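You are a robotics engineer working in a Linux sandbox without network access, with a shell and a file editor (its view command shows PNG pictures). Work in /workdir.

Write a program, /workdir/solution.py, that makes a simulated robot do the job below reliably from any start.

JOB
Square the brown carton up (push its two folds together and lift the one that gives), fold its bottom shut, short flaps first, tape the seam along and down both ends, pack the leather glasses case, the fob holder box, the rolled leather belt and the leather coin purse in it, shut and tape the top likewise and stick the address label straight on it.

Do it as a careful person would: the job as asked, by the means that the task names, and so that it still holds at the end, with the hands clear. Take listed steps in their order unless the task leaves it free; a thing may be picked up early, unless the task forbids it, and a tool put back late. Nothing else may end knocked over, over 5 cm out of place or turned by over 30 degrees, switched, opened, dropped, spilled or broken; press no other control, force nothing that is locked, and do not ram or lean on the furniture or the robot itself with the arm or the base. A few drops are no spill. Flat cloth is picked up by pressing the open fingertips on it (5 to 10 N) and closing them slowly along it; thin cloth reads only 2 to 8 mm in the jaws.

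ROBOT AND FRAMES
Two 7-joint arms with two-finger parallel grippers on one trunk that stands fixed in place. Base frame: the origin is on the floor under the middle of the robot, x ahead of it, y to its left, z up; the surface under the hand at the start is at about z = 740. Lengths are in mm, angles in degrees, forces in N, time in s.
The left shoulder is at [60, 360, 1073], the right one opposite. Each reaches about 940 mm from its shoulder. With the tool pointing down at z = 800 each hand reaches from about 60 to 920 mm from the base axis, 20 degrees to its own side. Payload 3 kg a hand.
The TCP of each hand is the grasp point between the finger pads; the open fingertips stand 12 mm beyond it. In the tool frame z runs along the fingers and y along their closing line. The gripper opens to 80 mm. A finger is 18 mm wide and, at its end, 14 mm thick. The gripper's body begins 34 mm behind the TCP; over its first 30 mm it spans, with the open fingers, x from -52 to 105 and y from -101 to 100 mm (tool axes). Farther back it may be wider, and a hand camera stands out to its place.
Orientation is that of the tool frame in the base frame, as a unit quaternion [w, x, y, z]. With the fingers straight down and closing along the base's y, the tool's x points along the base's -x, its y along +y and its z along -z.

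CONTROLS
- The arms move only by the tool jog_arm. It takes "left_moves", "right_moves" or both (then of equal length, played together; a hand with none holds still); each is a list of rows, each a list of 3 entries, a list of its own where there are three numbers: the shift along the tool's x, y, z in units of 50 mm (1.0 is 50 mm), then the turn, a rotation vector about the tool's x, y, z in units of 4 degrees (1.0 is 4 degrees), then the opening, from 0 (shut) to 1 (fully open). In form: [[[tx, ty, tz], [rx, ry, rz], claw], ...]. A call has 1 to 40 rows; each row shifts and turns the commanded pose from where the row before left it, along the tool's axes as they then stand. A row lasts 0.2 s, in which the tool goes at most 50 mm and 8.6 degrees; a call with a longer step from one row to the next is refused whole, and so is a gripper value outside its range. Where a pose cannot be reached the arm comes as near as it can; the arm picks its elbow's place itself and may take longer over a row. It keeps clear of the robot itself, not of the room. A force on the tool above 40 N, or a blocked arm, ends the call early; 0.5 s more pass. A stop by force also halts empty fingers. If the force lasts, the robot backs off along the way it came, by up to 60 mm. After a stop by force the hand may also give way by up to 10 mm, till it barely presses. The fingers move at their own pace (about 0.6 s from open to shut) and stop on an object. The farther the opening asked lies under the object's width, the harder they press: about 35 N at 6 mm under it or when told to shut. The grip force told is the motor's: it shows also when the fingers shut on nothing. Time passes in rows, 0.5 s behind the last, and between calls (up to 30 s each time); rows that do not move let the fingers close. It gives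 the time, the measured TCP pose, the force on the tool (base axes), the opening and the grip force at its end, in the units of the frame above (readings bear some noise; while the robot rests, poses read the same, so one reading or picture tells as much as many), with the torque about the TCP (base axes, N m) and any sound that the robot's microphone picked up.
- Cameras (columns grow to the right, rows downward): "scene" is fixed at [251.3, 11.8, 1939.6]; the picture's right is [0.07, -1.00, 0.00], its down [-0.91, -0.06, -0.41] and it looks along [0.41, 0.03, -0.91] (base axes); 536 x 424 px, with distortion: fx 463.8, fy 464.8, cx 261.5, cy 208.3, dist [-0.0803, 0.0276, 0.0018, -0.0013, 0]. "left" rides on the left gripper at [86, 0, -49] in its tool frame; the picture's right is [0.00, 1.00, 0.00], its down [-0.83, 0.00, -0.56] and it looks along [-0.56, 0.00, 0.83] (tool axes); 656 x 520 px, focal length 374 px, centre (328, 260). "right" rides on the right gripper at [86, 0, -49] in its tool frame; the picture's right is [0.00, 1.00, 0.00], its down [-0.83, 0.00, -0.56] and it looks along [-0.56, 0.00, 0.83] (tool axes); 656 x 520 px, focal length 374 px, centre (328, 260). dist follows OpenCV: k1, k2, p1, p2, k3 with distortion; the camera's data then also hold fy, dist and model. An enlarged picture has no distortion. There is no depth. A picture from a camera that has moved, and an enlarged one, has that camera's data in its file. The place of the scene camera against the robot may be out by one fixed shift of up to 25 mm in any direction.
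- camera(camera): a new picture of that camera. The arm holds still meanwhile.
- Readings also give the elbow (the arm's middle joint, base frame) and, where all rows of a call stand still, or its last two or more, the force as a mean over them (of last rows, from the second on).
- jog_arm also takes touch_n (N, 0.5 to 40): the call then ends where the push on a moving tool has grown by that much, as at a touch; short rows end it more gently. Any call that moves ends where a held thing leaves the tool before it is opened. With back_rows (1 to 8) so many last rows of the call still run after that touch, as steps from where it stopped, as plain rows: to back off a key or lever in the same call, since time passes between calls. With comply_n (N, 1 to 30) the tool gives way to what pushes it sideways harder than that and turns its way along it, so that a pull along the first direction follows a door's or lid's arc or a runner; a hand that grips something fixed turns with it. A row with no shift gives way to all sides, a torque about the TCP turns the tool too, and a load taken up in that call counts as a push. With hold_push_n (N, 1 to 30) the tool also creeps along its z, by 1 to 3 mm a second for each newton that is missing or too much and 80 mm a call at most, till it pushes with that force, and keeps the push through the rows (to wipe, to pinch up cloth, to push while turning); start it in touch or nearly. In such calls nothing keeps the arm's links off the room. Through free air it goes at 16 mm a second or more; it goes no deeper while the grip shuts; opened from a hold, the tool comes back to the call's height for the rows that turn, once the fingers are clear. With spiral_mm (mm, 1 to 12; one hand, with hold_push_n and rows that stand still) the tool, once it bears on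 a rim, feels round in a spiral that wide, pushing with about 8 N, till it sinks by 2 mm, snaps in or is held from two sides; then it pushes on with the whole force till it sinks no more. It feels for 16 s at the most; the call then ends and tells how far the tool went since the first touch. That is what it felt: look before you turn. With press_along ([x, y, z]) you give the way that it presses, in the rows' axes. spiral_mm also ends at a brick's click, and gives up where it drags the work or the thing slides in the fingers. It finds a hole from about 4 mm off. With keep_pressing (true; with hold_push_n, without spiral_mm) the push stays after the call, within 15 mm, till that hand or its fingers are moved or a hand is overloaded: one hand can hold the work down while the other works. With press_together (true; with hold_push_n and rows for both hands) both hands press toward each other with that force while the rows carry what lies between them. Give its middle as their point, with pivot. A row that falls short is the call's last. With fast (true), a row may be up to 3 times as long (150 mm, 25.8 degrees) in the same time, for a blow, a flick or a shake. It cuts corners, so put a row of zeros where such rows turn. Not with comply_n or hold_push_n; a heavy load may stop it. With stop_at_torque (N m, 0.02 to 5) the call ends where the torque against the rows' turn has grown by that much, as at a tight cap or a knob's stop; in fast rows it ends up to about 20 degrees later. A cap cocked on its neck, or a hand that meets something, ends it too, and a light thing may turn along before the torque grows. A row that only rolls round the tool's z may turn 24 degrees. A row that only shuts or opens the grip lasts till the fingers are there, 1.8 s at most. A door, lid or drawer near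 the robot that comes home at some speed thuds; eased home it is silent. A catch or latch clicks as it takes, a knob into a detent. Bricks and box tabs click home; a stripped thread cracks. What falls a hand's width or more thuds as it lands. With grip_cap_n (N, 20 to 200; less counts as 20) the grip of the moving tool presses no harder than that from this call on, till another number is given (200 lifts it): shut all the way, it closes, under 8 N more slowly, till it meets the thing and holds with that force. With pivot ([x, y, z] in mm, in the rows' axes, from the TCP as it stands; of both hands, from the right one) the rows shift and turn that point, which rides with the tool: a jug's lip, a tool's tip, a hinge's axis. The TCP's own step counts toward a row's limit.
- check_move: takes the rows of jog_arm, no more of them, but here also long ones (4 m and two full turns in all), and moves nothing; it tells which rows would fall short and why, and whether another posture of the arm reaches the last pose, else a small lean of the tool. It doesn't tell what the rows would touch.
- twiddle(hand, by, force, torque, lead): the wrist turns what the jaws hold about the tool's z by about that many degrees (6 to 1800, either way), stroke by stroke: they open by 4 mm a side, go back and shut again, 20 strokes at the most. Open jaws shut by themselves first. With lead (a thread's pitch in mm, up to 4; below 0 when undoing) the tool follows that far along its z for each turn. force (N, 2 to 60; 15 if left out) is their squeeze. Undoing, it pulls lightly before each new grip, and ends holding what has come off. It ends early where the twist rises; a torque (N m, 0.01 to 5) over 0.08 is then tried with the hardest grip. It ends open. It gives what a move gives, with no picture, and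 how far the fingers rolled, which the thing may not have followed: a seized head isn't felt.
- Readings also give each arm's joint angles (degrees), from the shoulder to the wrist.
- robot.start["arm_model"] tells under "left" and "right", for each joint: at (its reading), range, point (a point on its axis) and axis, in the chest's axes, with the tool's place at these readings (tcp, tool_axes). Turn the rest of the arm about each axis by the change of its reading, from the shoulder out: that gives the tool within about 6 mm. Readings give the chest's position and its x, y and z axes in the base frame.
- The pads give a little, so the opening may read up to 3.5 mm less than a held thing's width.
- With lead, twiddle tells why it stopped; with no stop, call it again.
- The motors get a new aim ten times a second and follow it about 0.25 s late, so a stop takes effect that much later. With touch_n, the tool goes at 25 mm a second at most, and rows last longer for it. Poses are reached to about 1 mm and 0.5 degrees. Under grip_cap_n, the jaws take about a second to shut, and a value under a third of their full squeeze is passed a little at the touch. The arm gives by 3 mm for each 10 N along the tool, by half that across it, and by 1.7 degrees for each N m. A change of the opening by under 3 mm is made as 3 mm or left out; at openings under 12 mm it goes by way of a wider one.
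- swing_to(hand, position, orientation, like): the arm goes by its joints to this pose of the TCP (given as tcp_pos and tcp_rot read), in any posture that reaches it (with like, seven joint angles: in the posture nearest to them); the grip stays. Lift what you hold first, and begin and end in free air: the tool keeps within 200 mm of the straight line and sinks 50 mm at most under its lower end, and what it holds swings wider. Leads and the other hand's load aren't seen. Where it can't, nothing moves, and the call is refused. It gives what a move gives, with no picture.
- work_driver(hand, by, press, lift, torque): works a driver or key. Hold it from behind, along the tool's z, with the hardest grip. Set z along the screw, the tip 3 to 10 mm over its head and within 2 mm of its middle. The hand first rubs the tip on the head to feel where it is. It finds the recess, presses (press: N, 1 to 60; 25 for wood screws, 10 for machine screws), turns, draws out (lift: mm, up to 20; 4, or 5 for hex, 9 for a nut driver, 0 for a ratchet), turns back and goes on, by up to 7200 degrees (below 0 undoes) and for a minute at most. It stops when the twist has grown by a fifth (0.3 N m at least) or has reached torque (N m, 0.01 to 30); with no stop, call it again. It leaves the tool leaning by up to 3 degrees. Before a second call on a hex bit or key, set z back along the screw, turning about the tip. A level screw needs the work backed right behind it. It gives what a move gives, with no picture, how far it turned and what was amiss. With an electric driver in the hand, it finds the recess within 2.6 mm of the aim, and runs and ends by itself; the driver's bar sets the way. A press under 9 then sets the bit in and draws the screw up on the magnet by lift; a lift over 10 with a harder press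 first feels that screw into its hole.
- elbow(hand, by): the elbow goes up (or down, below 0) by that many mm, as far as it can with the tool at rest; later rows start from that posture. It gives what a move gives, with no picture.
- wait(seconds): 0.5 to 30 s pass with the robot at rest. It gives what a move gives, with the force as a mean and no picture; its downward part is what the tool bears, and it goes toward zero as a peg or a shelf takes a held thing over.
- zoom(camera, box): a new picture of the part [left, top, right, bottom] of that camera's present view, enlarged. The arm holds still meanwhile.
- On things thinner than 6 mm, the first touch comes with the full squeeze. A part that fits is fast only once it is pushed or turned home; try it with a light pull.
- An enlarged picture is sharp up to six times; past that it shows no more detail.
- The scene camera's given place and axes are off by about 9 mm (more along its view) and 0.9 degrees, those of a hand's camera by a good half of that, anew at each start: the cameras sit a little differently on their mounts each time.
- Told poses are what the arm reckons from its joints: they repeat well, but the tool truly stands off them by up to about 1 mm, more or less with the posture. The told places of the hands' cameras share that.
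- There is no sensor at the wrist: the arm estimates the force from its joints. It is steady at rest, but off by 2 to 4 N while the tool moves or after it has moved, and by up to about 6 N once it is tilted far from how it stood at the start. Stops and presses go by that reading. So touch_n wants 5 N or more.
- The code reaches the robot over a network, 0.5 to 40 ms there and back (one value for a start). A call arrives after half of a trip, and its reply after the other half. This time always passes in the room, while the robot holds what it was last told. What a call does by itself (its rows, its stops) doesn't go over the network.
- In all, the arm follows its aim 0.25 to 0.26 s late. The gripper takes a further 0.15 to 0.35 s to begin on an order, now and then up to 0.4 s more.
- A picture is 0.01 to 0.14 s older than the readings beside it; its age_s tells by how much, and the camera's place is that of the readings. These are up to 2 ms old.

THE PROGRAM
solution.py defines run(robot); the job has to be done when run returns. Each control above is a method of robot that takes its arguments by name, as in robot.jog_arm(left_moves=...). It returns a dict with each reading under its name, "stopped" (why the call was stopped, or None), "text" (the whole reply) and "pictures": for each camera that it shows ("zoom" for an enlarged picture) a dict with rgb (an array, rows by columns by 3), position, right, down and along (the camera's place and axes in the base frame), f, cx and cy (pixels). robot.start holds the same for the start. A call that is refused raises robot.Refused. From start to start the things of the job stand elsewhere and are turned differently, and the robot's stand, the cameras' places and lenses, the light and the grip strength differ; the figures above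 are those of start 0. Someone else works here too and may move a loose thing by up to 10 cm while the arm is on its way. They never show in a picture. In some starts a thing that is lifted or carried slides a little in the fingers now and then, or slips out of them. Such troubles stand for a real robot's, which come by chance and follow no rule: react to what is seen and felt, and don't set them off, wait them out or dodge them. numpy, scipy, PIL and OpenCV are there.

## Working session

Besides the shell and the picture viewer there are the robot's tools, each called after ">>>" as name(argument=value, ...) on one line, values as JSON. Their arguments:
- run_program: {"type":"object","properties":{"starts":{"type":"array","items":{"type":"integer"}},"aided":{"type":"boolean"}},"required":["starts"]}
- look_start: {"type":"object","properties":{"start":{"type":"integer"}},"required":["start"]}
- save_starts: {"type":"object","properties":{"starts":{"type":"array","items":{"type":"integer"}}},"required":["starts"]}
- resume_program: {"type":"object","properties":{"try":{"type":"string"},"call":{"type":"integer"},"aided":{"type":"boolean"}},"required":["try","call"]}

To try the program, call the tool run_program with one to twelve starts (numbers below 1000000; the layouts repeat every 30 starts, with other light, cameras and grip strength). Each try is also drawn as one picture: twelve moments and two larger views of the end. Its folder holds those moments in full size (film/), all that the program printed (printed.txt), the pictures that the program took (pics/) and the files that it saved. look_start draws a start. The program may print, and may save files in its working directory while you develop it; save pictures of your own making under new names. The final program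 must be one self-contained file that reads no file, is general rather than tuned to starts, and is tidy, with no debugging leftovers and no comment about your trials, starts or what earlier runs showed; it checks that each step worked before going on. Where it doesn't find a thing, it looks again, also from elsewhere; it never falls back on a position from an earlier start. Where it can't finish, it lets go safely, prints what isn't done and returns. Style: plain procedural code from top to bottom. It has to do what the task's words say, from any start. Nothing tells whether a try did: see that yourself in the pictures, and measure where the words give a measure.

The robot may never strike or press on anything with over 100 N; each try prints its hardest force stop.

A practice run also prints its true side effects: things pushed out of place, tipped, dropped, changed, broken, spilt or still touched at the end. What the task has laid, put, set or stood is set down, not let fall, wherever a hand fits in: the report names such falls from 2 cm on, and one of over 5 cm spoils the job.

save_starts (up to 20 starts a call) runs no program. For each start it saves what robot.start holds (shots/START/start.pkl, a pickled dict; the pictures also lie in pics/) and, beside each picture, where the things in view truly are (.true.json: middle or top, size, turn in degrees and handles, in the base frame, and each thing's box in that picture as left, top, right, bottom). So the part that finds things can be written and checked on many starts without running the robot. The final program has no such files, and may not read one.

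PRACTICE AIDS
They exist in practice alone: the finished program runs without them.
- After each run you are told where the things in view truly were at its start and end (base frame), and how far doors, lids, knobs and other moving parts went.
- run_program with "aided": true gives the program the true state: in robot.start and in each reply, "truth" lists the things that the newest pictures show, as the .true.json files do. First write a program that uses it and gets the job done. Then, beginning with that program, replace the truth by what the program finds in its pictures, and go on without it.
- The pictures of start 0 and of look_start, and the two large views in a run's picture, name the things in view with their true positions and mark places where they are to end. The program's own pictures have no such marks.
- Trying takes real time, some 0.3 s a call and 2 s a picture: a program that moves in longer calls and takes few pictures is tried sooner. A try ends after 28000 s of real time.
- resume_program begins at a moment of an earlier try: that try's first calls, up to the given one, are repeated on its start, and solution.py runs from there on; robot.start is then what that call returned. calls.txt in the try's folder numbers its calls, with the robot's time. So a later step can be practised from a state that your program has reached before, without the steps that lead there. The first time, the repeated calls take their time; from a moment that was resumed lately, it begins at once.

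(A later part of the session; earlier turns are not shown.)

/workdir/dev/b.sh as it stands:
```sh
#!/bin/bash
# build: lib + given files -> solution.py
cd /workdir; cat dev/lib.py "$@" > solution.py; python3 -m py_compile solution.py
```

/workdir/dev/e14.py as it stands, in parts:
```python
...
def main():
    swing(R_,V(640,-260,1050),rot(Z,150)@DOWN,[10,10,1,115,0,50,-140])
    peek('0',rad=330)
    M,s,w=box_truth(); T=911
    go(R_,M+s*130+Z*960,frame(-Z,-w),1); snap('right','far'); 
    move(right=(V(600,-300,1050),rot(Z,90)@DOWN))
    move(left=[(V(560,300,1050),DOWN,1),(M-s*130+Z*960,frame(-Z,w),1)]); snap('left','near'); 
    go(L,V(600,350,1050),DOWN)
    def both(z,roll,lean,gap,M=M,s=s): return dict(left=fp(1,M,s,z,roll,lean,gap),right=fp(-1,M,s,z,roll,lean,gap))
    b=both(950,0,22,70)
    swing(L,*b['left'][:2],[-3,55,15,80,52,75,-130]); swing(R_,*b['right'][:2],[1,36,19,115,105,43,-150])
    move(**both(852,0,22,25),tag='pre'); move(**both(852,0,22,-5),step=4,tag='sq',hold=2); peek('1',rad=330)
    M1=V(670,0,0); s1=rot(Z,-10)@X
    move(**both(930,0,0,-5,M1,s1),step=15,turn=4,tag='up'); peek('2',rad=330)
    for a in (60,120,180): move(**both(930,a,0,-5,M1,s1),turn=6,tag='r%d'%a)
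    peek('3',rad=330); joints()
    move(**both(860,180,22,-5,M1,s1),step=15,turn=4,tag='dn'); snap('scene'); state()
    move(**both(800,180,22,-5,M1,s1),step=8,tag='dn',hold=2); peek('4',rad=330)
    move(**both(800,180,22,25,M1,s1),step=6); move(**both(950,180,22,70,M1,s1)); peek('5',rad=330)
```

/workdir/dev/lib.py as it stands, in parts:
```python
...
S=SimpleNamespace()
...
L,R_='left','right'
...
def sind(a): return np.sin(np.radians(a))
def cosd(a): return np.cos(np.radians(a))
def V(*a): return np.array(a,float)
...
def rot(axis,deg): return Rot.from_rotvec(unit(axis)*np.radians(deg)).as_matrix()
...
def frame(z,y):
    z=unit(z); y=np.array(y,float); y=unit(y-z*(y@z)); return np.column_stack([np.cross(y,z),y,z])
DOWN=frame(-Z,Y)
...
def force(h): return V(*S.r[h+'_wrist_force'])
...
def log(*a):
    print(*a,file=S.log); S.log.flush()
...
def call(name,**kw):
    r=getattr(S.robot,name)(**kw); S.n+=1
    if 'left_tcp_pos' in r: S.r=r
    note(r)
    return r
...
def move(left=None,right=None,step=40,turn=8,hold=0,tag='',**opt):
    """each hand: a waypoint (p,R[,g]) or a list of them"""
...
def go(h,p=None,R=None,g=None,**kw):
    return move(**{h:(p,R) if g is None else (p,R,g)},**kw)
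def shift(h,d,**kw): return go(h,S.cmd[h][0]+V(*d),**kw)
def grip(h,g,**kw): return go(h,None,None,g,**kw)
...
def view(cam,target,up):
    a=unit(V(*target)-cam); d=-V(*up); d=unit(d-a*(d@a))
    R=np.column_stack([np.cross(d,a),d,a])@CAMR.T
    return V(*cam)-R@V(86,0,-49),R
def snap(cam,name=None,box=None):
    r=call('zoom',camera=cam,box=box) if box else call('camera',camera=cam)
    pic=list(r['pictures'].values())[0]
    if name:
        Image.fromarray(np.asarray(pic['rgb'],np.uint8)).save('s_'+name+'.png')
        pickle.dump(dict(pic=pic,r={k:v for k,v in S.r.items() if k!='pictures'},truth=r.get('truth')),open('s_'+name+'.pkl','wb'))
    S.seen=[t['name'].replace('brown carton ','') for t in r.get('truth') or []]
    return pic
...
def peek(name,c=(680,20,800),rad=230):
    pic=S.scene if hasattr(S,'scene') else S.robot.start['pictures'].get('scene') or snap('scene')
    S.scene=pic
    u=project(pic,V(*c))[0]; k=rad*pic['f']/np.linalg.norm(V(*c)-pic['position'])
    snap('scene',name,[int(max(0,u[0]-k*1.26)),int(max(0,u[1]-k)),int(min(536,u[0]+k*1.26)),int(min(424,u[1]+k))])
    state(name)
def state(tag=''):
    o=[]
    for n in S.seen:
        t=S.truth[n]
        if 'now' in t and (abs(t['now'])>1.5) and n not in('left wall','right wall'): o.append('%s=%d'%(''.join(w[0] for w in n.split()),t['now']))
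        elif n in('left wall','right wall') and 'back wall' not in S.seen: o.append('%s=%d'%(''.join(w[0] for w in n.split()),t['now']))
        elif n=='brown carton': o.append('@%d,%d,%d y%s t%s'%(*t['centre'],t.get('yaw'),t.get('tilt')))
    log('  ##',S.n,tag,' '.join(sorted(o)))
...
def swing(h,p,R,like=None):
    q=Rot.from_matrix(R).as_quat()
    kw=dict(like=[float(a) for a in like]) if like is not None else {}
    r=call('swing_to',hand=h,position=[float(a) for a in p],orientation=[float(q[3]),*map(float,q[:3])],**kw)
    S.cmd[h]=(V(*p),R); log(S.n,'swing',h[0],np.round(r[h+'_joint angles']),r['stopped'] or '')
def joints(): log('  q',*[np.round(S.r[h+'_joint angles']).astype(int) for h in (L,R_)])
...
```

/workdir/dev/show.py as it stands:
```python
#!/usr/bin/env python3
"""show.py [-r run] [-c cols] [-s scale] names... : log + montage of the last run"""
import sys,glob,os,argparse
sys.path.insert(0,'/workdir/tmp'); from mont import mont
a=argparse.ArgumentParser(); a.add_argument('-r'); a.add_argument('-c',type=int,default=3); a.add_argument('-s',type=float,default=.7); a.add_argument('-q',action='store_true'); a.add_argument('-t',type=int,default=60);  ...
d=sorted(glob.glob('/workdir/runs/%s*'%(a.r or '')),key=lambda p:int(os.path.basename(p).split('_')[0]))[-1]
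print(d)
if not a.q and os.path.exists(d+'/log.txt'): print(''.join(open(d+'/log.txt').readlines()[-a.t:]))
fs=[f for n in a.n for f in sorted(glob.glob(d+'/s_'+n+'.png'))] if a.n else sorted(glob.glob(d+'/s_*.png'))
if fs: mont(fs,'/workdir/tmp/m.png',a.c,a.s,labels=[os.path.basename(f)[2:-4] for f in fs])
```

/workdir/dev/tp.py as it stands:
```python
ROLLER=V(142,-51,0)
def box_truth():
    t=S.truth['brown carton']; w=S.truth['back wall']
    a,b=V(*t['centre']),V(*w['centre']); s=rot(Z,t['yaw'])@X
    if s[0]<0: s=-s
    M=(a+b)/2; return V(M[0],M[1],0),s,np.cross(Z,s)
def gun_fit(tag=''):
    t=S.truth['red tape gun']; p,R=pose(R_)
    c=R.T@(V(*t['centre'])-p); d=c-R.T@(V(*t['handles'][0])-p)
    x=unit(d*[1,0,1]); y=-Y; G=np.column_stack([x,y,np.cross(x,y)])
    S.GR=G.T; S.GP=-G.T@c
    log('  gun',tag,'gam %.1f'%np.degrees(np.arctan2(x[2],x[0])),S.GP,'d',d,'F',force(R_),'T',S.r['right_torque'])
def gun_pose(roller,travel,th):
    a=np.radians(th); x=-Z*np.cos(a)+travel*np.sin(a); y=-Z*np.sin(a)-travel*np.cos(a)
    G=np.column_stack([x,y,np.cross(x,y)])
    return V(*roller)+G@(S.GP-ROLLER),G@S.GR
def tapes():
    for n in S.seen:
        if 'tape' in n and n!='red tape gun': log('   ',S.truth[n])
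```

>>> resume_program(try="039_start27", call=225, aided=true)

```text
start 27: the program ran to its end; ended at 397 s after 5 calls; force stops 0; side effects: none; picture: runs/040_start27/film.png
truly, at the start (base frame, mm): brown carton middle [730.0, 90.0, 742.0], turned -90.0 degrees; leather glasses case middle [825.0, 335.0, 761.0], turned -93.0 degrees; brown carton inside top [688.0, 90.0, 813.0], turned -90.0 degrees; fob holder box middle [730.0, 335.0, 763.0], turned -86.0 degrees; rolled leather belt middle [635.0, 385.0, 760.0], turned 120.0 degrees; leather coin purse middle [638.0, 285.0, 757.0], turned -2.0 degrees; address label middle [774.0, -405.0, 815.0], turned -90.0 degrees; brown carton right bottom flap middle [651.0, -80.0, 744.0], turned to -0.0 degrees (shut 90.0, open 0.0); brown carton back bottom flap middle [647.0, -50.0, 751.0], turned to 0.0 degrees (shut 90.0, open 0.0); red tape gun middle [740.0, -249.0, 769.0], turned 0.0 degrees; brown carton back wall middle [731.0, -50.0, 751.0], turned to 178.0 degrees (shut 90.0, open 0.0); brown carton back top flap middle [814.0, -50.0, 751.0], turned to 0.0 degrees (shut 90.0, open 0.0); brown carton left bottom flap middle [651.0, 120.0, 748.0], turned to 0.0 degrees (shut 90.0, open 0.0); brown carton front bottom flap middle [647.0, 90.0, 742.0], turned to 0.0 degrees (shut 90.0, open 0.0); label feeder middle [800.0, -405.0, 777.0], turned -90.0 degrees; order board middle [730.0, 335.0, 743.0], turned -90.0 degrees
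truly, at the end (base frame, mm): brown carton middle [702.0, 84.0, 859.0], turned 158.0 degrees; leather glasses case middle [825.0, 335.0, 761.0], turned -93.0 degrees; brown carton inside top [676.0, 17.0, 901.0], turned 158.0 degrees; fob holder box middle [730.0, 335.0, 763.0], turned -86.0 degrees; rolled leather belt middle [635.0, 385.0, 760.0], turned 120.0 degrees; leather coin purse middle [638.0, 285.0, 757.0], turned -2.0 degrees; address label middle [774.0, -405.0, 815.0], turned -90.0 degrees; brown carton left bottom flap middle [737.0, -7.0, 903.0], turned to 89.6 degrees (shut 90.0, open 0.0); brown carton left wall middle [770.0, -20.0, 859.0], turned to 89.6 degrees (shut 90.0, open 0.0); brown carton back bottom flap middle [662.0, -16.0, 908.0], turned to 89.0 degrees (shut 90.0, open 0.0); brown carton front bottom flap middle [689.0, 51.0, 908.0], turned to 88.9 degrees (shut 90.0, open 0.0); brown carton back wall middle [649.0, -49.0, 859.0], turned to 90.4 degrees (shut 90.0, open 0.0); brown carton left top flap middle [770.0, -20.0, 779.0], turned to -0.4 degrees (shut 90.0, open 0.0); brown carton right bottom flap middle [614.0, 42.0, 903.0], turned to 89.6 degrees (shut 90.0, open 0.0); brown carton back top flap middle [649.0, -49.0, 775.0], turned to 0.7 degrees (shut 90.0, open 0.0); brown carton front top flap middle [702.0, 84.0, 775.0], turned to 0.7 degrees (shut 90.0, open 0.0)
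truly, parts that move: brown carton right bottom flap turns from 90 (shut) to 0 (open) degrees: -0 at the start, -0 to 89.6 on the way, 89.6 at the end; brown carton back bottom flap turns from 90 (shut) to 0 (open) degrees: 0 at the start, 0 to 89 on the way, 89 at the end; brown carton back wall turns from 90 (shut) to 0 (open) degrees: 178 at the start, 90.4 to 178 on the way, 90.4 at the end; brown carton back top flap turns from 90 (shut) to 0 (open) degrees: 0 at the start, 0 to 0.7 on the way, 0.7 at the end; brown carton left bottom flap turns from 90 (shut) to 0 (open) degrees: 0 at the start, 0 to 89.6 on the way, 89.6 at the end; brown carton front bottom flap turns from 90 (shut) to 0 (open) degrees: 0 at the start, 0 to 88.9 on the way, 88.9 at the end; brown carton left wall turns from 90 (shut) to 0 (open) degrees: 89.6 at the start, 89.6 to 89.6 on the way, 89.6 at the end; brown carton right wall turns from 90 (shut) to 0 (open) degrees: 89.6 at the start, 89.6 to 89.6 on the way, 89.6 at the end
```

```bash
cd /workdir; python3 dev/show.py -s .65 -c 4 far near 1 2 3 4 5 fail
```

```text
/workdir/runs/040_start27
1 swing r [   8.    8.    2.  112.   -0.   60. -140.] 
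  ## 3 0 @702,84,859 y158.0 t90 bbf=89 bw=90 fbf=88 lbf=89 rbf=89
4  r (792 -36 962) e(-4 -5 2|0) F(1 1 -2) o80
    !  ['right hand out of reach, approached as far as the arm can: row 8 (row 8: the arm is stretched; short by 6.0 mm and 0.0 degrees)']
{'right': array([  22.,   68.,    6.,   26.,   -6.,   86., -133.])}
  ## 5 fail @702,84,859 y158.0 t90 bbf=89 bw=90 fbf=88 lbf=89 rbf=89
```

View /workdir/tmp/m.png

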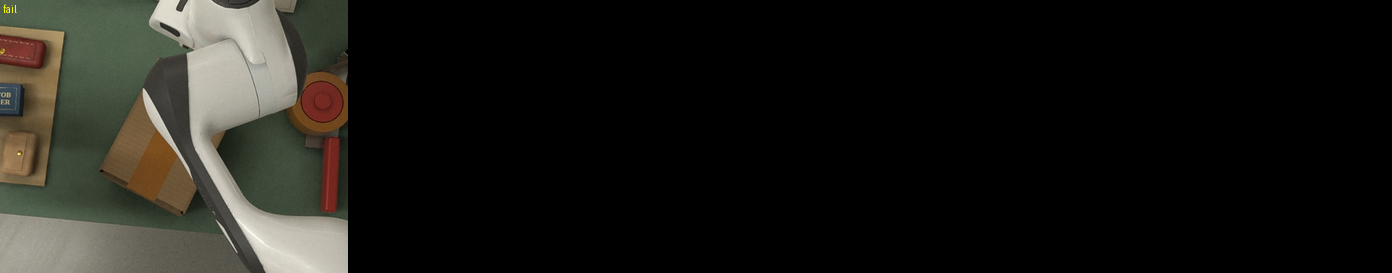

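```bash
cd /workdir; sed -i 's/go(R_,M+s\*130+Z\*960/go(R_,M+s*105+Z*945/' dev/e14.py; dev/b.sh dev/tp.py dev/e14.py
```

```text
(no output)
```

>>> resume_program(try="039_start27", call=225, aided=true)

```text
start 27: the program ran to its end; ended at 434 s after 27 calls; force stops 0; side effects: none; picture: runs/041_start27/film.png
truly, at the start (base frame, mm): brown carton middle [730.0, 90.0, 742.0], turned -90.0 degrees; leather glasses case middle [825.0, 335.0, 761.0], turned -93.0 degrees; brown carton inside top [688.0, 90.0, 813.0], turned -90.0 degrees; fob holder box middle [730.0, 335.0, 763.0], turned -86.0 degrees; rolled leather belt middle [635.0, 385.0, 760.0], turned 120.0 degrees; leather coin purse middle [638.0, 285.0, 757.0], turned -2.0 degrees; address label middle [774.0, -405.0, 815.0], turned -90.0 degrees; brown carton right bottom flap middle [651.0, -80.0, 744.0], turned to -0.0 degrees (shut 90.0, open 0.0); brown carton back bottom flap middle [647.0, -50.0, 751.0], turned to 0.0 degrees (shut 90.0, open 0.0); red tape gun middle [740.0, -249.0, 769.0], turned 0.0 degrees; brown carton back wall middle [731.0, -50.0, 751.0], turned to 178.0 degrees (shut 90.0, open 0.0); brown carton back top flap middle [814.0, -50.0, 751.0], turned to 0.0 degrees (shut 90.0, open 0.0); brown carton left bottom flap middle [651.0, 120.0, 748.0], turned to 0.0 degrees (shut 90.0, open 0.0); brown carton front bottom flap middle [647.0, 90.0, 742.0], turned to 0.0 degrees (shut 90.0, open 0.0); label feeder middle [800.0, -405.0, 777.0], turned -90.0 degrees; order board middle [730.0, 335.0, 743.0], turned -90.0 degrees
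truly, at the end (base frame, mm): brown carton middle [685.0, 71.0, 793.0], turned -10.0 degrees; leather glasses case middle [825.0, 335.0, 761.0], turned -93.0 degrees; brown carton inside top [673.0, 1.0, 749.0], turned -10.0 degrees; fob holder box middle [730.0, 335.0, 763.0], turned -86.0 degrees; rolled leather belt middle [635.0, 385.0, 760.0], turned 120.0 degrees; leather coin purse middle [638.0, 285.0, 757.0], turned -2.0 degrees; address label middle [774.0, -405.0, 815.0], turned -90.0 degrees; brown carton back top flap middle [661.0, -72.0, 874.0], turned to 1.4 degrees (shut 90.0, open 0.0); brown carton front top flap middle [685.0, 68.0, 876.0], turned to 1.5 degrees (shut 90.0, open 0.0); brown carton back wall middle [661.0, -71.0, 790.0], turned to 90.5 degrees (shut 90.0, open 0.0); brown carton left top flap middle [572.0, 16.0, 871.0], turned to -0.3 degrees (shut 90.0, open 0.0); brown carton right top flap middle [773.0, -19.0, 871.0], turned to 1.1 degrees (shut 90.0, open 0.0); red tape gun middle [739.0, -250.0, 769.0], turned 0.0 degrees; brown carton front bottom flap middle [679.0, 36.0, 743.0], turned to 88.8 degrees (shut 90.0, open 0.0); brown carton back bottom flap middle [668.0, -35.0, 742.0], turned to 88.9 degrees (shut 90.0, open 0.0); brown carton left wall middle [573.0, 17.0, 791.0], turned to 89.5 degrees (shut 90.0, open 0.0)
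truly, parts that move: brown carton right bottom flap turns from 90 (shut) to 0 (open) degrees: -0 at the start, -0 to 89.6 on the way, 89.6 at the end; brown carton back bottom flap turns from 90 (shut) to 0 (open) degrees: 0 at the start, 0 to 89 on the way, 88.9 at the end; brown carton back wall turns from 90 (shut) to 0 (open) degrees: 178 at the start, 90.4 to 178 on the way, 90.5 at the end; brown carton back top flap turns from 90 (shut) to 0 (open) degrees: 0 at the start, 0 to 5.6 on the way, 1.4 at the end; brown carton left bottom flap turns from 90 (shut) to 0 (open) degrees: 0 at the start, 0 to 89.6 on the way, 89.6 at the end; brown carton front bottom flap turns from 90 (shut) to 0 (open) degrees: 0 at the start, 0 to 88.9 on the way, 88.8 at the end; brown carton right wall turns from 90 (shut) to 0 (open) degrees: 89.6 at the start, 89.5 to 89.6 on the way, 89.5 at the end; brown carton left wall turns from 90 (shut) to 0 (open) degrees: 89.6 at the start, 89.5 to 89.6 on the way, 89.5 at the end
```

```bash
cd /workdir; python3 dev/show.py -s .65 -c 4 far near 1 2 3 4 5 fail
```

```text
/workdir/runs/041_start27
1 swing r [   8.    8.    2.  112.   -0.   60. -140.] 
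  ## 3 0 @702,84,859 y158.0 t90 bbf=89 bw=90 fbf=88 lbf=89 rbf=89
10 swing l [ -14.   55.   25.   69.   43.   88. -120.] 
11 swing r [  -8.   16.   21.  128.  102.   48. -143.] 
12 pre l (718 122 857) e(0 -0 1|0) F(-0 -1 2) o80
12 pre r (634 -87 857) e(0 -0 1|0) F(3 -2 3) o80
13 sq l (708 100 857) e(2 5 0|0) F(3 7 0) o80
13 sq r (644 -64 856) e(-0 -5 -1|0) F(-1 -9 2) o80
  ## 14 1 @703,85,859 y158.0 t90 bbf=89 bw=90 fbf=88 lbf=89 rbf=89
15 up l (686 85 929) e(2 5 -1|0) F(1 8 0) o80
15 up r (657 -84 929) e(1 -5 -1|0) F(0 -9 -1) o80
  ## 16 2 @679,72,919 y170.0 t90 bbf=89 bw=90 fbf=88 lbf=89 rbf=89
17 r60 l (686 85 929) e(2 5 -1|0) F(3 8 -1) o80
17 r60 r (656 -84 929) e(-0 -5 -1|1) F(1 -10 3) o80
18 r120 l (686 85 928) e(2 6 -2|0) F(3 8 -0) o80
18 r120 r (657 -84 929) e(1 -5 -1|0) F(1 -10 2) o80
19 r180 l (685 85 928) e(1 6 -2|0) F(2 8 3) o80
19 r180 r (657 -84 930) e(1 -5 -0|0) F(2 -8 2) o80
  ## 20 3 @687,71,938 y-10.0 t90 bbf=88 bw=90 fbf=88 lbf=89 rbf=89
  q [-13  50  24  91  73  81  44] [-15  38  27 112  96  68  29]
21 dn l (685 84 864) e(1 3 0|0) F(1 3 2) o80
21 dn r (656 -84 864) e(-0 -2 -0|0) F(0 -3 3) o80
  ## 22  @686,72,792 y-10.0 t91 bbf=88 btf=5 bw=90 fbf=88 ftf=5
23 dn l (685 87 804) e(1 5 -0|0) F(2 6 1) o80
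23 dn r (656 -86 803) e(1 -5 -1|0) F(2 -8 3) o80
  ## 24 4 @685,71,792 y-10.0 t91 bbf=88 bw=90 fbf=88 lbf=89 rbf=89
  ## 27 5 @685,71,793 y-10.0 t91 bbf=88 bw=90 fbf=88
```

View /workdir/tmp/m.png

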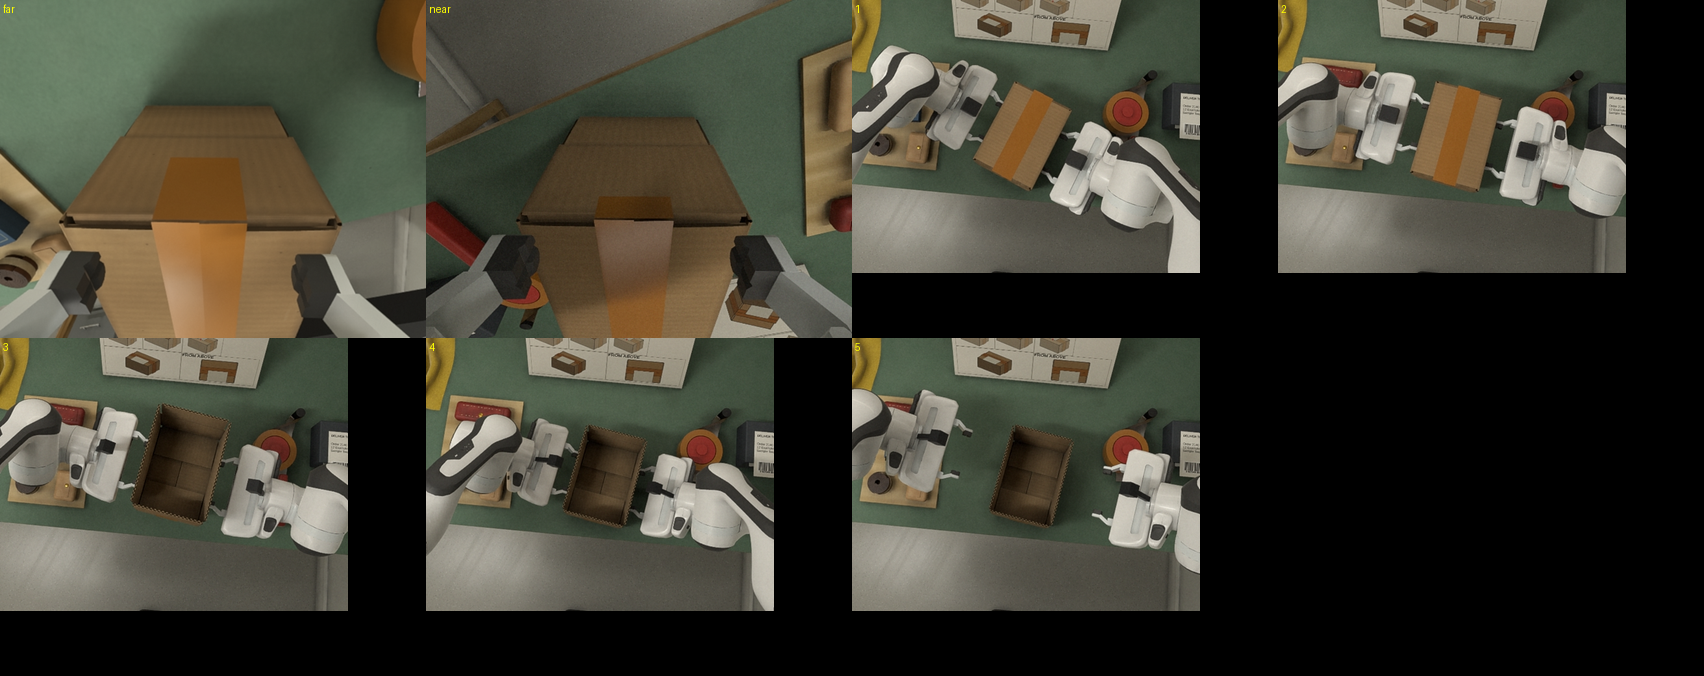

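```bash
cd /workdir
cat > dev/e15.py <<'EOF'
def fp(e,M,s,z,roll,lean,gap):
    w=np.cross(Z,s); zt=-e*w
    R=rot(s,e*lean)@rot(w,roll)@frame(zt,np.cross(zt,-Z))
    tip=M+Z*z+e*w*(73.5+gap+9*sind(lean))
    return tip-R@V(0,0,12),R,1
def main():
    peek('0',rad=330)
    M,s,w=box_truth(); T=911
    def both(z,roll,lean,gap,M=M,s=s): return dict(left=fp(1,M,s,z,roll,lean,gap),right=fp(-1,M,s,z,roll,lean,gap))
    def st(): snap('scene'); state()
    g=-9
    move(**both(852,0,22,g),step=4,tag='sq',hold=2); st()
    M1=V(670,0,0); s1=rot(Z,-10)@X
    move(**both(890,0,22,g),step=10,tag='up'); st()
    move(**both(930,0,22,g,M1,s1),step=10,turn=3,tag='up'); st()
    move(**both(930,0,11,g,M1,s1),step=10,turn=2,tag='ln'); st()
    move(**both(930,0,0,g,M1,s1),step=10,turn=2,tag='ln'); st()
    move(left=[fp(1,M1,s1,930,a,0,g) for a in (60,120,180)],right=[fp(-1,M1,s1,930,a,0,g) for a in (60,120,180)],turn=6,tag='r'); st()
    move(**both(930,180,11,g,M1,s1),step=10,turn=2,tag='ln'); st()
    move(**both(930,180,22,g,M1,s1),step=10,turn=2,tag='ln'); st()
    move(**both(830,180,22,g,M1,s1),step=10,tag='dn'); st()
    move(**both(798,180,22,g,M1,s1),step=5,tag='dn',hold=2); st()
    move(**both(798,180,22,25,M1,s1),step=6); move(**both(950,180,22,70,M1,s1)); peek('5',rad=330)
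EOF
dev/b.sh dev/tp.py dev/e15.py
```

```text
(no output)
```

>>> resume_program(try="041_start27", call=237, aided=true)

```text
start 27: the program ran to its end; ended at 426 s after 14 calls; force stops 1, the hardest at 45 N; side effects: carton back bottom is still touched; carton front bottom is still touched; picture: runs/042_start27/film.png
truly, at the start (base frame, mm): brown carton middle [730.0, 90.0, 742.0], turned -90.0 degrees; leather glasses case middle [825.0, 335.0, 761.0], turned -93.0 degrees; brown carton inside top [688.0, 90.0, 813.0], turned -90.0 degrees; fob holder box middle [730.0, 335.0, 763.0], turned -86.0 degrees; rolled leather belt middle [635.0, 385.0, 760.0], turned 120.0 degrees; leather coin purse middle [638.0, 285.0, 757.0], turned -2.0 degrees; address label middle [774.0, -405.0, 815.0], turned -90.0 degrees; brown carton right bottom flap middle [651.0, -80.0, 744.0], turned to -0.0 degrees (shut 90.0, open 0.0); brown carton back bottom flap middle [647.0, -50.0, 751.0], turned to 0.0 degrees (shut 90.0, open 0.0); red tape gun middle [740.0, -249.0, 769.0], turned 0.0 degrees; brown carton back wall middle [731.0, -50.0, 751.0], turned to 178.0 degrees (shut 90.0, open 0.0); brown carton back top flap middle [814.0, -50.0, 751.0], turned to 0.0 degrees (shut 90.0, open 0.0); brown carton left bottom flap middle [651.0, 120.0, 748.0], turned to 0.0 degrees (shut 90.0, open 0.0); brown carton front bottom flap middle [647.0, 90.0, 742.0], turned to 0.0 degrees (shut 90.0, open 0.0); label feeder middle [800.0, -405.0, 777.0], turned -90.0 degrees; order board middle [730.0, 335.0, 743.0], turned -90.0 degrees
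truly, at the end (base frame, mm): brown carton middle [671.0, 79.0, 862.0], turned 167.0 degrees; leather glasses case middle [825.0, 335.0, 761.0], turned -93.0 degrees; brown carton inside top [656.0, 9.0, 904.0], turned 167.0 degrees; fob holder box middle [730.0, 335.0, 763.0], turned -86.0 degrees; rolled leather belt middle [635.0, 385.0, 760.0], turned 120.0 degrees; leather coin purse middle [638.0, 285.0, 757.0], turned -2.0 degrees; address label middle [774.0, -405.0, 815.0], turned -90.0 degrees; brown carton front bottom flap middle [664.0, 44.0, 911.0], turned to 88.8 degrees (shut 90.0, open 0.0); brown carton back bottom flap middle [647.0, -26.0, 911.0], turned to 88.9 degrees (shut 90.0, open 0.0); brown carton back wall middle [638.0, -60.0, 862.0], turned to 90.4 degrees (shut 90.0, open 0.0); brown carton left bottom flap middle [720.0, -6.0, 904.0], turned to 89.6 degrees (shut 90.0, open 0.0); brown carton right bottom flap middle [591.0, 24.0, 908.0], turned to 89.6 degrees (shut 90.0, open 0.0); brown carton left wall middle [754.0, -14.0, 859.0], turned to 89.6 degrees (shut 90.0, open 0.0); brown carton right wall middle [555.0, 32.0, 865.0], turned to 89.6 degrees (shut 90.0, open 0.0); brown carton front top flap middle [669.0, 80.0, 778.0], turned to -0.2 degrees (shut 90.0, open 0.0); brown carton right top flap middle [554.0, 33.0, 785.0], turned to 1.2 degrees (shut 90.0, open 0.0)
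truly, parts that move: brown carton right bottom flap turns from 90 (shut) to 0 (open) degrees: -0 at the start, -0 to 89.6 on the way, 89.6 at the end; brown carton back bottom flap turns from 90 (shut) to 0 (open) degrees: 0 at the start, 0 to 89 on the way, 88.9 at the end; brown carton back wall turns from 90 (shut) to 0 (open) degrees: 178 at the start, 90.4 to 178 on the way, 90.4 at the end; brown carton back top flap turns from 90 (shut) to 0 (open) degrees: 0 at the start, 0 to 0 on the way, 0 at the end; brown carton left bottom flap turns from 90 (shut) to 0 (open) degrees: 0 at the start, 0 to 89.6 on the way, 89.6 at the end; brown carton front bottom flap turns from 90 (shut) to 0 (open) degrees: 0 at the start, 0 to 88.9 on the way, 88.8 at the end; brown carton right wall turns from 90 (shut) to 0 (open) degrees: 89.6 at the start, 89.6 to 89.6 on the way, 89.6 at the end; brown carton front top flap turns from 90 (shut) to 0 (open) degrees: 0.7 at the start, -0.2 to 0.7 on the way, -0.2 at the end
```

```bash
cd /workdir; python3 dev/show.py -s .65 -c 4 | sed 's/bbf.*//'
```

```text
/workdir/runs/042_start27
  ## 2 0 @702,84,859 y158.0 t90 
3 sq l (709 100 856) e(4 9 -1|0) F(6 12 1) o80
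3 sq r (645 -64 854) e(-1 -8 -2|0) F(-3 -14 1) o80
  ## 4  @704,85,859 y158.0 t90 
5 up l (710 100 893) e(5 9 -1|0) F(6 10 1) o80
5 up r (645 -64 892) e(-1 -8 -3|0) F(-2 -14 0) o80
  ## 6  @704,85,859 y158.0 t90 
7 up l (684 78 934) e(0 1 -1|0) F(-1 -2 0) o80
7 up r (656 -79 934) e(-1 -1 -0|0) F(2 1 1) o80
  ## 8  @681,78,859 y166.0 t90 
9 ln l (684 78 932) e(0 1 -0|0) F(-2 -0 2) o80
9 ln r (656 -78 931) e(-0 -1 -1|0) F(3 -0 2) o80
  ## 10  @681,78,859 y166.0 t90 
11 ln l (683 76 930) e(0 1 -0|0) F(-2 -1 0) o80
11 ln r (657 -76 929) e(0 -1 -1|0) F(3 0 3) o80
  ## 12  @681,78,859 y166.0 t90 
13 r l (690 75 951) e(7 -0 21|139) F(-3 3 9) o79
13 r r (665 -78 952) e(8 -3 22|139) F(-1 -2 11) o79
    ! stopped in row 9 (right hand): the force on the tool passed its limit at 45 N (the readings are from after the []
{'left': array([-18.,  51.,  32.,  91.,  69.,  76., -93.]), 'right': array([ -12.,   36.,   24.,  112.,   98.,   70., -109.])}
  ## 14 fail @671,79,862 y167.0 t90 
```

```bash
cd /workdir; cat > dev/e16.py <<'EOF'
def fp(e,M,s,z,roll,lean,gap,g=1):
    w=np.cross(Z,s); zt=-e*w
    R=rot(s,e*lean)@rot(w,roll)@frame(zt,np.cross(zt,-Z))
    tip=M+Z*z+e*w*(73.5+gap+9*abs(sind(lean)))
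    return tip-R@V(0,0,12),R,g
def main():
    peek('0',rad=330)
    M,s,w=box_truth(); T=911
    def both(z,lean,gap,g=1): return dict(left=fp(1,M,s,z,0,lean,gap,g),right=fp(-1,M,s,z,0,lean,gap,g))
    for lean,g in ((22,1),(0,1),(10,1),(16,1),(22,1),(35,1),(22,0)):
        move(**both(865,lean,6,g),turn=4); move(**both(865,lean,-8,g),step=4,hold=2); f=force(L)-force(R_)
        move(**both(885,lean,-8,g),step=5,hold=2); snap('scene'); t=S.truth['brown carton']; z=t['centre'][2]; f2=force(L)+force(R_)
        call('wait',seconds=2); snap('scene')
        log(lean,g,'N %.0f'%(f@w/2),'z',z,S.truth['brown carton']['centre'][2],f2)
        move(**both(865,lean,-8,g),step=5); move(**both(865,lean,6,g),step=5)
    go(L,V(600,250,950),DOWN,.5); go(R_,*view(V(600,60,930),V(600,230,945),Z)) if 0 else None
EOF
dev/b.sh dev/tp.py dev/e16.py
```

```text
(no output)
```

>>> resume_program(try="041_start27", call=237, aided=true)

```text
start 27: the program ran to its end; ended at 485 s after 59 calls; force stops 0; side effects: none; picture: runs/043_start27/film.png
truly, at the start (base frame, mm): brown carton middle [730.0, 90.0, 742.0], turned -90.0 degrees; leather glasses case middle [825.0, 335.0, 761.0], turned -93.0 degrees; brown carton inside top [688.0, 90.0, 813.0], turned -90.0 degrees; fob holder box middle [730.0, 335.0, 763.0], turned -86.0 degrees; rolled leather belt middle [635.0, 385.0, 760.0], turned 120.0 degrees; leather coin purse middle [638.0, 285.0, 757.0], turned -2.0 degrees; address label middle [774.0, -405.0, 815.0], turned -90.0 degrees; brown carton right bottom flap middle [651.0, -80.0, 744.0], turned to -0.0 degrees (shut 90.0, open 0.0); brown carton back bottom flap middle [647.0, -50.0, 751.0], turned to 0.0 degrees (shut 90.0,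 open 0.0); red tape gun middle [740.0, -249.0, 769.0], turned 0.0 degrees; brown carton back wall middle [731.0, -50.0, 751.0], turned to 178.0 degrees (shut 90.0, open 0.0); brown carton back top flap middle [814.0, -50.0, 751.0], turned to 0.0 degrees (shut 90.0, open 0.0); brown carton left bottom flap middle [651.0, 120.0, 748.0], turned to 0.0 degrees (shut 90.0, open 0.0); brown carton front bottom flap middle [647.0, 90.0, 742.0], turned to 0.0 degrees (shut 90.0, open 0.0); label feeder middle [800.0, -405.0, 777.0], turned -90.0 degrees; order board middle [730.0, 335.0, 743.0], turned -90.0 degrees
truly, at the end (base frame, mm): brown carton middle [703.0, 84.0, 859.0], turned 158.0 degrees; leather glasses case middle [825.0, 335.0, 761.0], turned -93.0 degrees; brown carton inside top [676.0, 18.0, 901.0], turned 158.0 degrees; fob holder box middle [730.0, 335.0, 763.0], turned -86.0 degrees; rolled leather belt middle [635.0, 385.0, 760.0], turned 120.0 degrees; leather coin purse middle [638.0, 285.0, 757.0], turned -2.0 degrees; address label middle [774.0, -405.0, 815.0], turned -90.0 degrees; brown carton back wall middle [648.0, -49.0, 859.0], turned to 90.4 degrees (shut 90.0, open 0.0); brown carton back bottom flap middle [661.0, -16.0, 908.0], turned to 88.9 degrees (shut 90.0, open 0.0); brown carton back top flap middle [648.0, -48.0, 775.0], turned to 0.6 degrees (shut 90.0, open 0.0); brown carton right bottom flap middle [614.0, 42.0, 903.0], turned to 89.6 degrees (shut 90.0, open 0.0); brown carton left bottom flap middle [737.0, -7.0, 903.0], turned to 89.6 degrees (shut 90.0, open 0.0); brown carton front bottom flap middle [689.0, 51.0, 908.0], turned to 88.7 degrees (shut 90.0, open 0.0); brown carton right wall middle [581.0, 56.0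, 859.0], turned to 89.6 degrees (shut 90.0, open 0.0); brown carton left wall middle [770.0, -20.0, 859.0], turned to 89.6 degrees (shut 90.0, open 0.0); brown carton right top flap middle [582.0, 56.0, 779.0], turned to 1.2 degrees (shut 90.0, open 0.0)
truly, parts that move: brown carton right bottom flap turns from 90 (shut) to 0 (open) degrees: -0 at the start, -0 to 89.6 on the way, 89.6 at the end; brown carton back bottom flap turns from 90 (shut) to 0 (open) degrees: 0 at the start, 0 to 89 on the way, 88.9 at the end; brown carton back wall turns from 90 (shut) to 0 (open) degrees: 178 at the start, 90.4 to 178 on the way, 90.4 at the end; brown carton back top flap turns from 90 (shut) to 0 (open) degrees: 0 at the start, 0 to 0.6 on the way, 0.6 at the end; brown carton left bottom flap turns from 90 (shut) to 0 (open) degrees: 0 at the start, 0 to 89.6 on the way, 89.6 at the end; brown carton front bottom flap turns from 90 (shut) to 0 (open) degrees: 0 at the start, 0 to 88.9 on the way, 88.7 at the end; brown carton right wall turns from 90 (shut) to 0 (open) degrees: 89.6 at the start, 89.6 to 89.6 on the way, 89.6 at the end; brown carton left wall turns from 90 (shut) to 0 (open) degrees: 89.6 at the start, 89.6 to 89.6 on the way, 89.6 at the end
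```

```bash
cd /workdir; python3 dev/show.py -s .65 -c 4 | sed 's/bbf.*//'
```

```text
/workdir/runs/043_start27
  ## 2 0 @702,84,859 y158.0 t90 
22 1 N 12 z 859.0 859.0 [ 3.7 -2.1  1.9]
0 1 N 15 z 878.0 878.0 [ 3.1 -2.3  2.7]
10 1 N 15 z 879.0 879.0 [ 2.7 -0.6  1.3]
16 1 N 14 z 879.0 879.0 [ 1.9 -0.6  2. ]
22 1 N 12 z 859.0 859.0 [ 1.8 -0.6  1.8]
35 1 N 14 z 859.0 859.0 [ 3.3 -1.1  0.2]
22 0 N 12 z 859.0 859.0 [ 1.3 -0.9  3.7]
```

```bash
cd /workdir
cat > dev/e17.py <<'EOF'
def main():
    peek('0',(700,120,800),330)
    M,s,w=box_truth(); log(M,s)
    swing(R_,V(600,-280,1020),rot(Z,80)@DOWN,[10,5,1,120,0,50,-70]); swing(L,V(600,300,1020),rot(Z,-100)@DOWN,[0,0,1,125,0,50,-100])
    def long(e,u,h,lean=30,ds=0):
        z=-Z*cosd(lean)-e*w*sind(lean); R=frame(z,e*s)
        return M+e*w*(70-u)+s*ds+Z*(840+h)-R@V(0,0,12),R,0
    def both(u,h,le=20): return dict(left=long(1,u,h,le,-20),right=long(-1,u,h,le,20))
    move(**both(18,110)); move(**both(18,55),step=10,tag='in')
    for a in (0,30,60,90,110,125):
        r=np.interp(a,[0,90,125],[55,48,42]); move(**both(-r*sind(a)+9*cosd(a),r*cosd(a)+4*sind(a)),step=6,tag='sp%d'%a)
    peek('1')
    move(**both(-40,30),step=10); move(**both(-40,130)); move(right=(V(600,-280,1020),DOWN),left=(V(620,300,1000),DOWN,1)); peek('2',(700,120,800),330)
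    M,s,w=box_truth()
    t=S.truth['leather glasses case']; c=V(*t['centre']); a=rot(Z,t['yaw'])@X
    R=frame(-Z,np.cross(Z,a))
    if R[1,0]<0: R=frame(-Z,-np.cross(Z,a))
    p=V(c[0],c[1],776-10+12)
    go(L,p+Z*80,R,.9); go(L,p,step=15,tag='at'); grip(L,0,hold=2,tag='g'); shift(L,[0,0,200],step=20,tag='up'); snap('left','3'); log(S.truth['leather glasses case'])
    R=frame(-Z,w); p=M+s*8+Z*800
    go(L,p+Z*180,R); go(L,p+Z*90); S.strict=False
    for h in (60,40,25,15,5):
        go(L,p+Z*h,step=5,tag='dn%d'%h,hold=2); snap('scene'); state()
    snap('left','4'); log(S.truth['leather glasses case'])
    grip(L,.8,hold=2); go(L,p+Z*180,step=15); snap('left','5'); log(S.truth['leather glasses case']); go(L,V(620,300,1000)); peek('6')
EOF
dev/b.sh dev/tp.py dev/e17.py
```

```text
(no output)
```

>>> resume_program(try="041_start27", call=252, aided=true)

```text
start 27: the program ran to its end; ended at 489 s after 40 calls; force stops 0; side effects: none; picture: runs/044_start27/film.png
truly, at the start (base frame, mm): brown carton middle [730.0, 90.0, 742.0], turned -90.0 degrees; leather glasses case middle [825.0, 335.0, 761.0], turned -93.0 degrees; brown carton inside top [688.0, 90.0, 813.0], turned -90.0 degrees; fob holder box middle [730.0, 335.0, 763.0], turned -86.0 degrees; rolled leather belt middle [635.0, 385.0, 760.0], turned 120.0 degrees; leather coin purse middle [638.0, 285.0, 757.0], turned -2.0 degrees; address label middle [774.0, -405.0, 815.0], turned -90.0 degrees; brown carton right bottom flap middle [651.0, -80.0, 744.0], turned to -0.0 degrees (shut 90.0, open 0.0); brown carton back bottom flap middle [647.0, -50.0, 751.0], turned to 0.0 degrees (shut 90.0, open 0.0); red tape gun middle [740.0, -249.0, 769.0], turned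 0.0 degrees; brown carton back wall middle [731.0, -50.0, 751.0], turned to 178.0 degrees (shut 90.0, open 0.0); brown carton back top flap middle [814.0, -50.0, 751.0], turned to 0.0 degrees (shut 90.0, open 0.0); brown carton left bottom flap middle [651.0, 120.0, 748.0], turned to 0.0 degrees (shut 90.0, open 0.0); brown carton front bottom flap middle [647.0, 90.0, 742.0], turned to 0.0 degrees (shut 90.0, open 0.0); label feeder middle [800.0, -405.0, 777.0], turned -90.0 degrees; order board middle [730.0, 335.0, 743.0], turned -90.0 degrees
truly, at the end (base frame, mm): brown carton middle [686.0, 69.0, 793.0], turned -11.0 degrees; leather glasses case middle [683.0, -8.0, 763.0], turned -11.0 degrees; brown carton inside top [673.0, -1.0, 749.0], turned -11.0 degrees; fob holder box middle [730.0, 335.0, 763.0], turned -86.0 degrees; rolled leather belt middle [635.0, 385.0, 760.0], turned 120.0 degrees; leather coin purse middle [638.0, 285.0, 757.0], turned -2.0 degrees; address label middle [774.0, -405.0, 815.0], turned -90.0 degrees; brown carton back top flap middle [653.0, -104.0, 856.0], turned to -59.6 degrees (shut 90.0, open 0.0); brown carton front top flap middle [692.0, 98.0, 859.0], turned to -60.3 degrees (shut 90.0, open 0.0); order board middle [730.0, 335.0, 743.0], turned -90.0 degrees; red tape gun middle [739.0, -250.0, 769.0], turned 0.0 degrees; brown carton back wall middle [660.0, -73.0, 790.0], turned to 90.5 degrees (shut 90.0, open 0.0); brown carton left top flap middle [572.0, 16.0, 871.0], turned to -0.8 degrees (shut 90.0, open 0.0); label feeder middle [800.0, -405.0, 777.0], turned -90.0 degrees; brown carton right top flap middle [772.0, -23.0, 871.0], turned to 1.1 degrees (shut 90.0, open 0.0); brown carton left wall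 middle [573.0, 17.0, 791.0], turned to 89.5 degrees (shut 90.0, open 0.0)
truly, parts that move: brown carton right bottom flap turns from 90 (shut) to 0 (open) degrees: -0 at the start, -0 to 89.6 on the way, 89.6 at the end; brown carton back bottom flap turns from 90 (shut) to 0 (open) degrees: 0 at the start, 0 to 89 on the way, 88.9 at the end; brown carton back wall turns from 90 (shut) to 0 (open) degrees: 178 at the start, 90.4 to 178 on the way, 90.5 at the end; brown carton back top flap turns from 90 (shut) to 0 (open) degrees: 0 at the start, -117.6 to 1.4 on the way, -59.6 at the end; brown carton left bottom flap turns from 90 (shut) to 0 (open) degrees: 0 at the start, 0 to 89.6 on the way, 89.6 at the end; brown carton front bottom flap turns from 90 (shut) to 0 (open) degrees: 0 at the start, 0 to 88.9 on the way, 88.9 at the end; brown carton right wall turns from 90 (shut) to 0 (open) degrees: 89.6 at the start, 89.5 to 89.6 on the way, 89.5 at the end; brown carton left wall turns from 90 (shut) to 0 (open) degrees: 89.6 at the start, 89.5 to 89.6 on the way, 89.5 at the end
```

```bash
cd /workdir; python3 dev/show.py -s .6 -c 3 1 2 3 4 5 6 fail| sed -E 's/ [bflr]bf=[0-9]+//g'
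```

```text
/workdir/runs/044_start27
  ## 2 0 @685,71,793 y-10.0 t91 bw=90
[673.   0.   0.] [ 1.  -0.2  0. ]
3 swing r [  1.   3.   8. 123.  -0.  54. -71.] 
4 swing l [ -2.   2.   8. 124.  -0.  54. -94.] 
6 in l (663 58 906) e(0 -0 -0|0) F(2 -0 2) o0
6 in r (683 -58 906) e(-0 1 -0|0) F(2 2 0) o0
7 sp0 l (665 67 906) e(0 -1 0|0) F(-1 -3 1) o0
7 sp0 r (681 -67 906) e(-0 0 -0|0) F(3 4 -1) o0
8 sp30 l (669 92 900) e(-0 -3 1|0) F(-1 -6 4) o0
8 sp30 r (677 -92 900) e(-0 2 1|0) F(4 9 2) o0
9 sp60 l (673 114 882) e(-0 -1 2|0) F(-0 -3 6) o0
9 sp60 r (674 -114 883) e(1 1 3|0) F(4 6 5) o0
10 sp90 l (675 122 858) e(0 -2 2|0) F(0 -2 4) o0
10 sp90 r (672 -123 858) e(1 1 3|0) F(3 6 5) o0
11 sp110 l (675 121 842) e(1 0 2|0) F(1 0 6) o0
11 sp110 r (673 -121 842) e(1 -1 2|0) F(0 1 4) o0
12 sp125 l (674 118 832) e(1 2 2|0) F(0 5 6) o0
12 sp125 r (674 -118 833) e(1 -3 3|0) F(1 -5 6) o0
  ## 13 1 @688,69,792 y-12.0 t91 btf=-117 bw=90 ftf=-119
  ## 17 2 @687,69,793 y-11.0 t91 btf=-59 bw=90 ftf=-60
19 at l (825 336 778) e(-0 1 0|0) F(1 2 1) o72
20 g l (825 336 778) e(-0 1 0|0) F(1 2 1) o52
21 up l (825 336 978) e(-0 1 0|0) F(0 0 -1) o52
{'name': 'leather glasses case', 'centre': [825.0, 336.0, 961.0], 'size': [145.0, 52.0, 30.0], 'yaw': -93.0, 'tilt': 0, 'foot_top_z': [946.0, 976.0]}
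25 dn60 l (682 -2 860) e(1 1 0|0) F(0 -1 -1) o52
  ## 26  @687,69,793 y-11.0 t91 btf=-59 bw=90 ftf=-60
27 dn40 l (682 -3 841) e(1 1 1|0) F(1 1 0) o52
  ## 28  @687,69,793 y-11.0 t91 btf=-59 bw=90 ftf=-60
29 dn25 l (682 -2 826) e(0 1 1|0) F(0 0 1) o52
  ## 30  @687,69,793 y-11.0 t91 btf=-59 bw=90 ftf=-60
31 dn15 l (682 -3 818) e(1 1 3|0) F(1 1 6) o52
  ## 32  @687,69,791 y-11.0 t90 btf=-60 bw=90 ftf=-62
33 dn5 l (682 -3 811) e(1 0 6|0) F(-0 -0 9) o52
  ## 34  @687,69,792 y-11.0 t90 btf=-73 bw=90 ftf=-78
{'name': 'leather glasses case', 'centre': [684.0, -4.0, 794.0], 'size': [145.0, 52.0, 30.0], 'yaw': -11.0, 'tilt': 1, 'foot_top_z': [778.0, 810.0]}
{'name': 'leather glasses case', 'centre': [683.0, -8.0, 763.0], 'size': [145.0, 52.0, 30.0], 'yaw': -11.0, 'tilt': 1, 'foot_top_z': [748.0, 779.0]}
  ## 40 6 @686,69,793 y-11.0 t91 btf=-59 bw=90 ftf=-60
```

View /workdir/tmp/m.png

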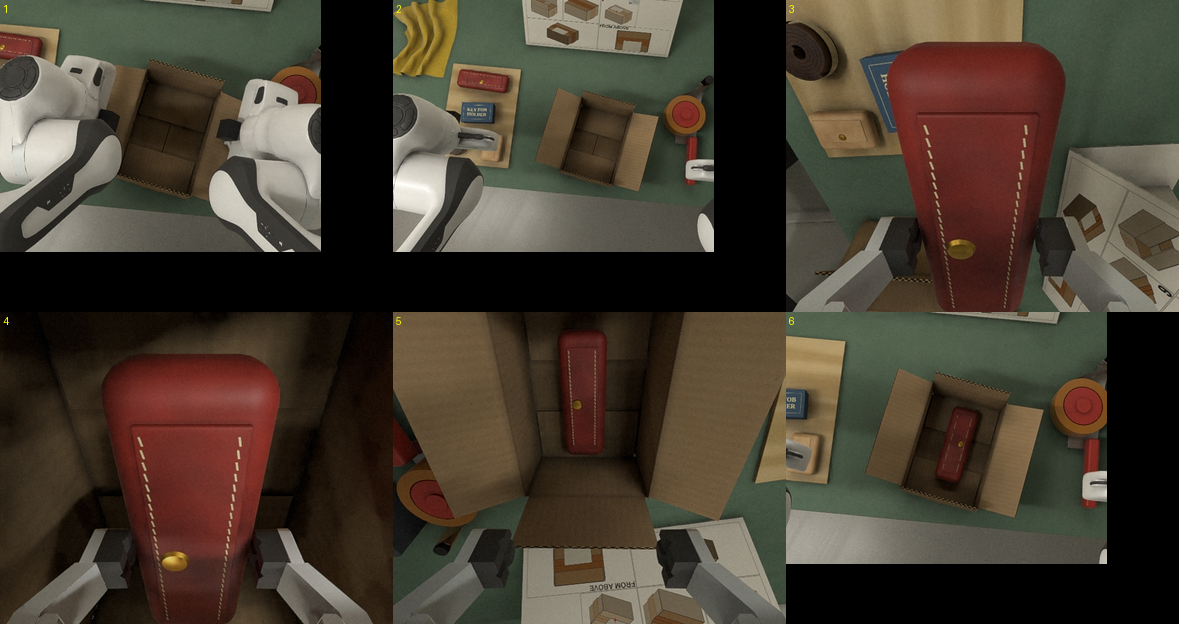

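```bash
cd /workdir
cat > dev/e18.py <<'EOF'
def lab(tag):
    t=S.truth['address label']; log('  lab',tag,{k:v for k,v in t.items() if k not in('name','box')},force(R_),S.r['right_opening'])
def main():
    peek('0',(720,-200,800),330)
    t=S.truth['address label']; c=V(*t['centre']); d=rot(Z,t['yaw'])@Y; T=45
    R=frame(d*cosd(T)-Z*sind(T),-(d*sind(T)+Z*cosd(T))); log(R[:,0])
    if R[1,0]>0: R=frame(R[:,2],-R[:,1])
    p=c-d*(57-17)-R[:,2]*12
    go(R_,V(600,-400,1020),DOWN,.45)
    swing(R_,p-R[:,2]*80,R,[0,10,1,125,0,0,90*0]); snap('right','1'); 
    go(R_,p,step=8,tag='at'); snap('right','2'); lab('at'); grip(R_,0,hold=2,tag='g'); snap('right','3'); lab('g')
    for k,dd in enumerate((-d*10+Z*10,-d*20+Z*20,-d*30+Z*30,-d*40+Z*40)):
        shift(R_,dd,step=4,tag='peel',hold=2); snap('right','4_%d'%k); lab(k)
    peek('5',(680,-400,880),200); joints()
EOF
dev/b.sh dev/tp.py dev/e18.py
```

```text
(no output)
```

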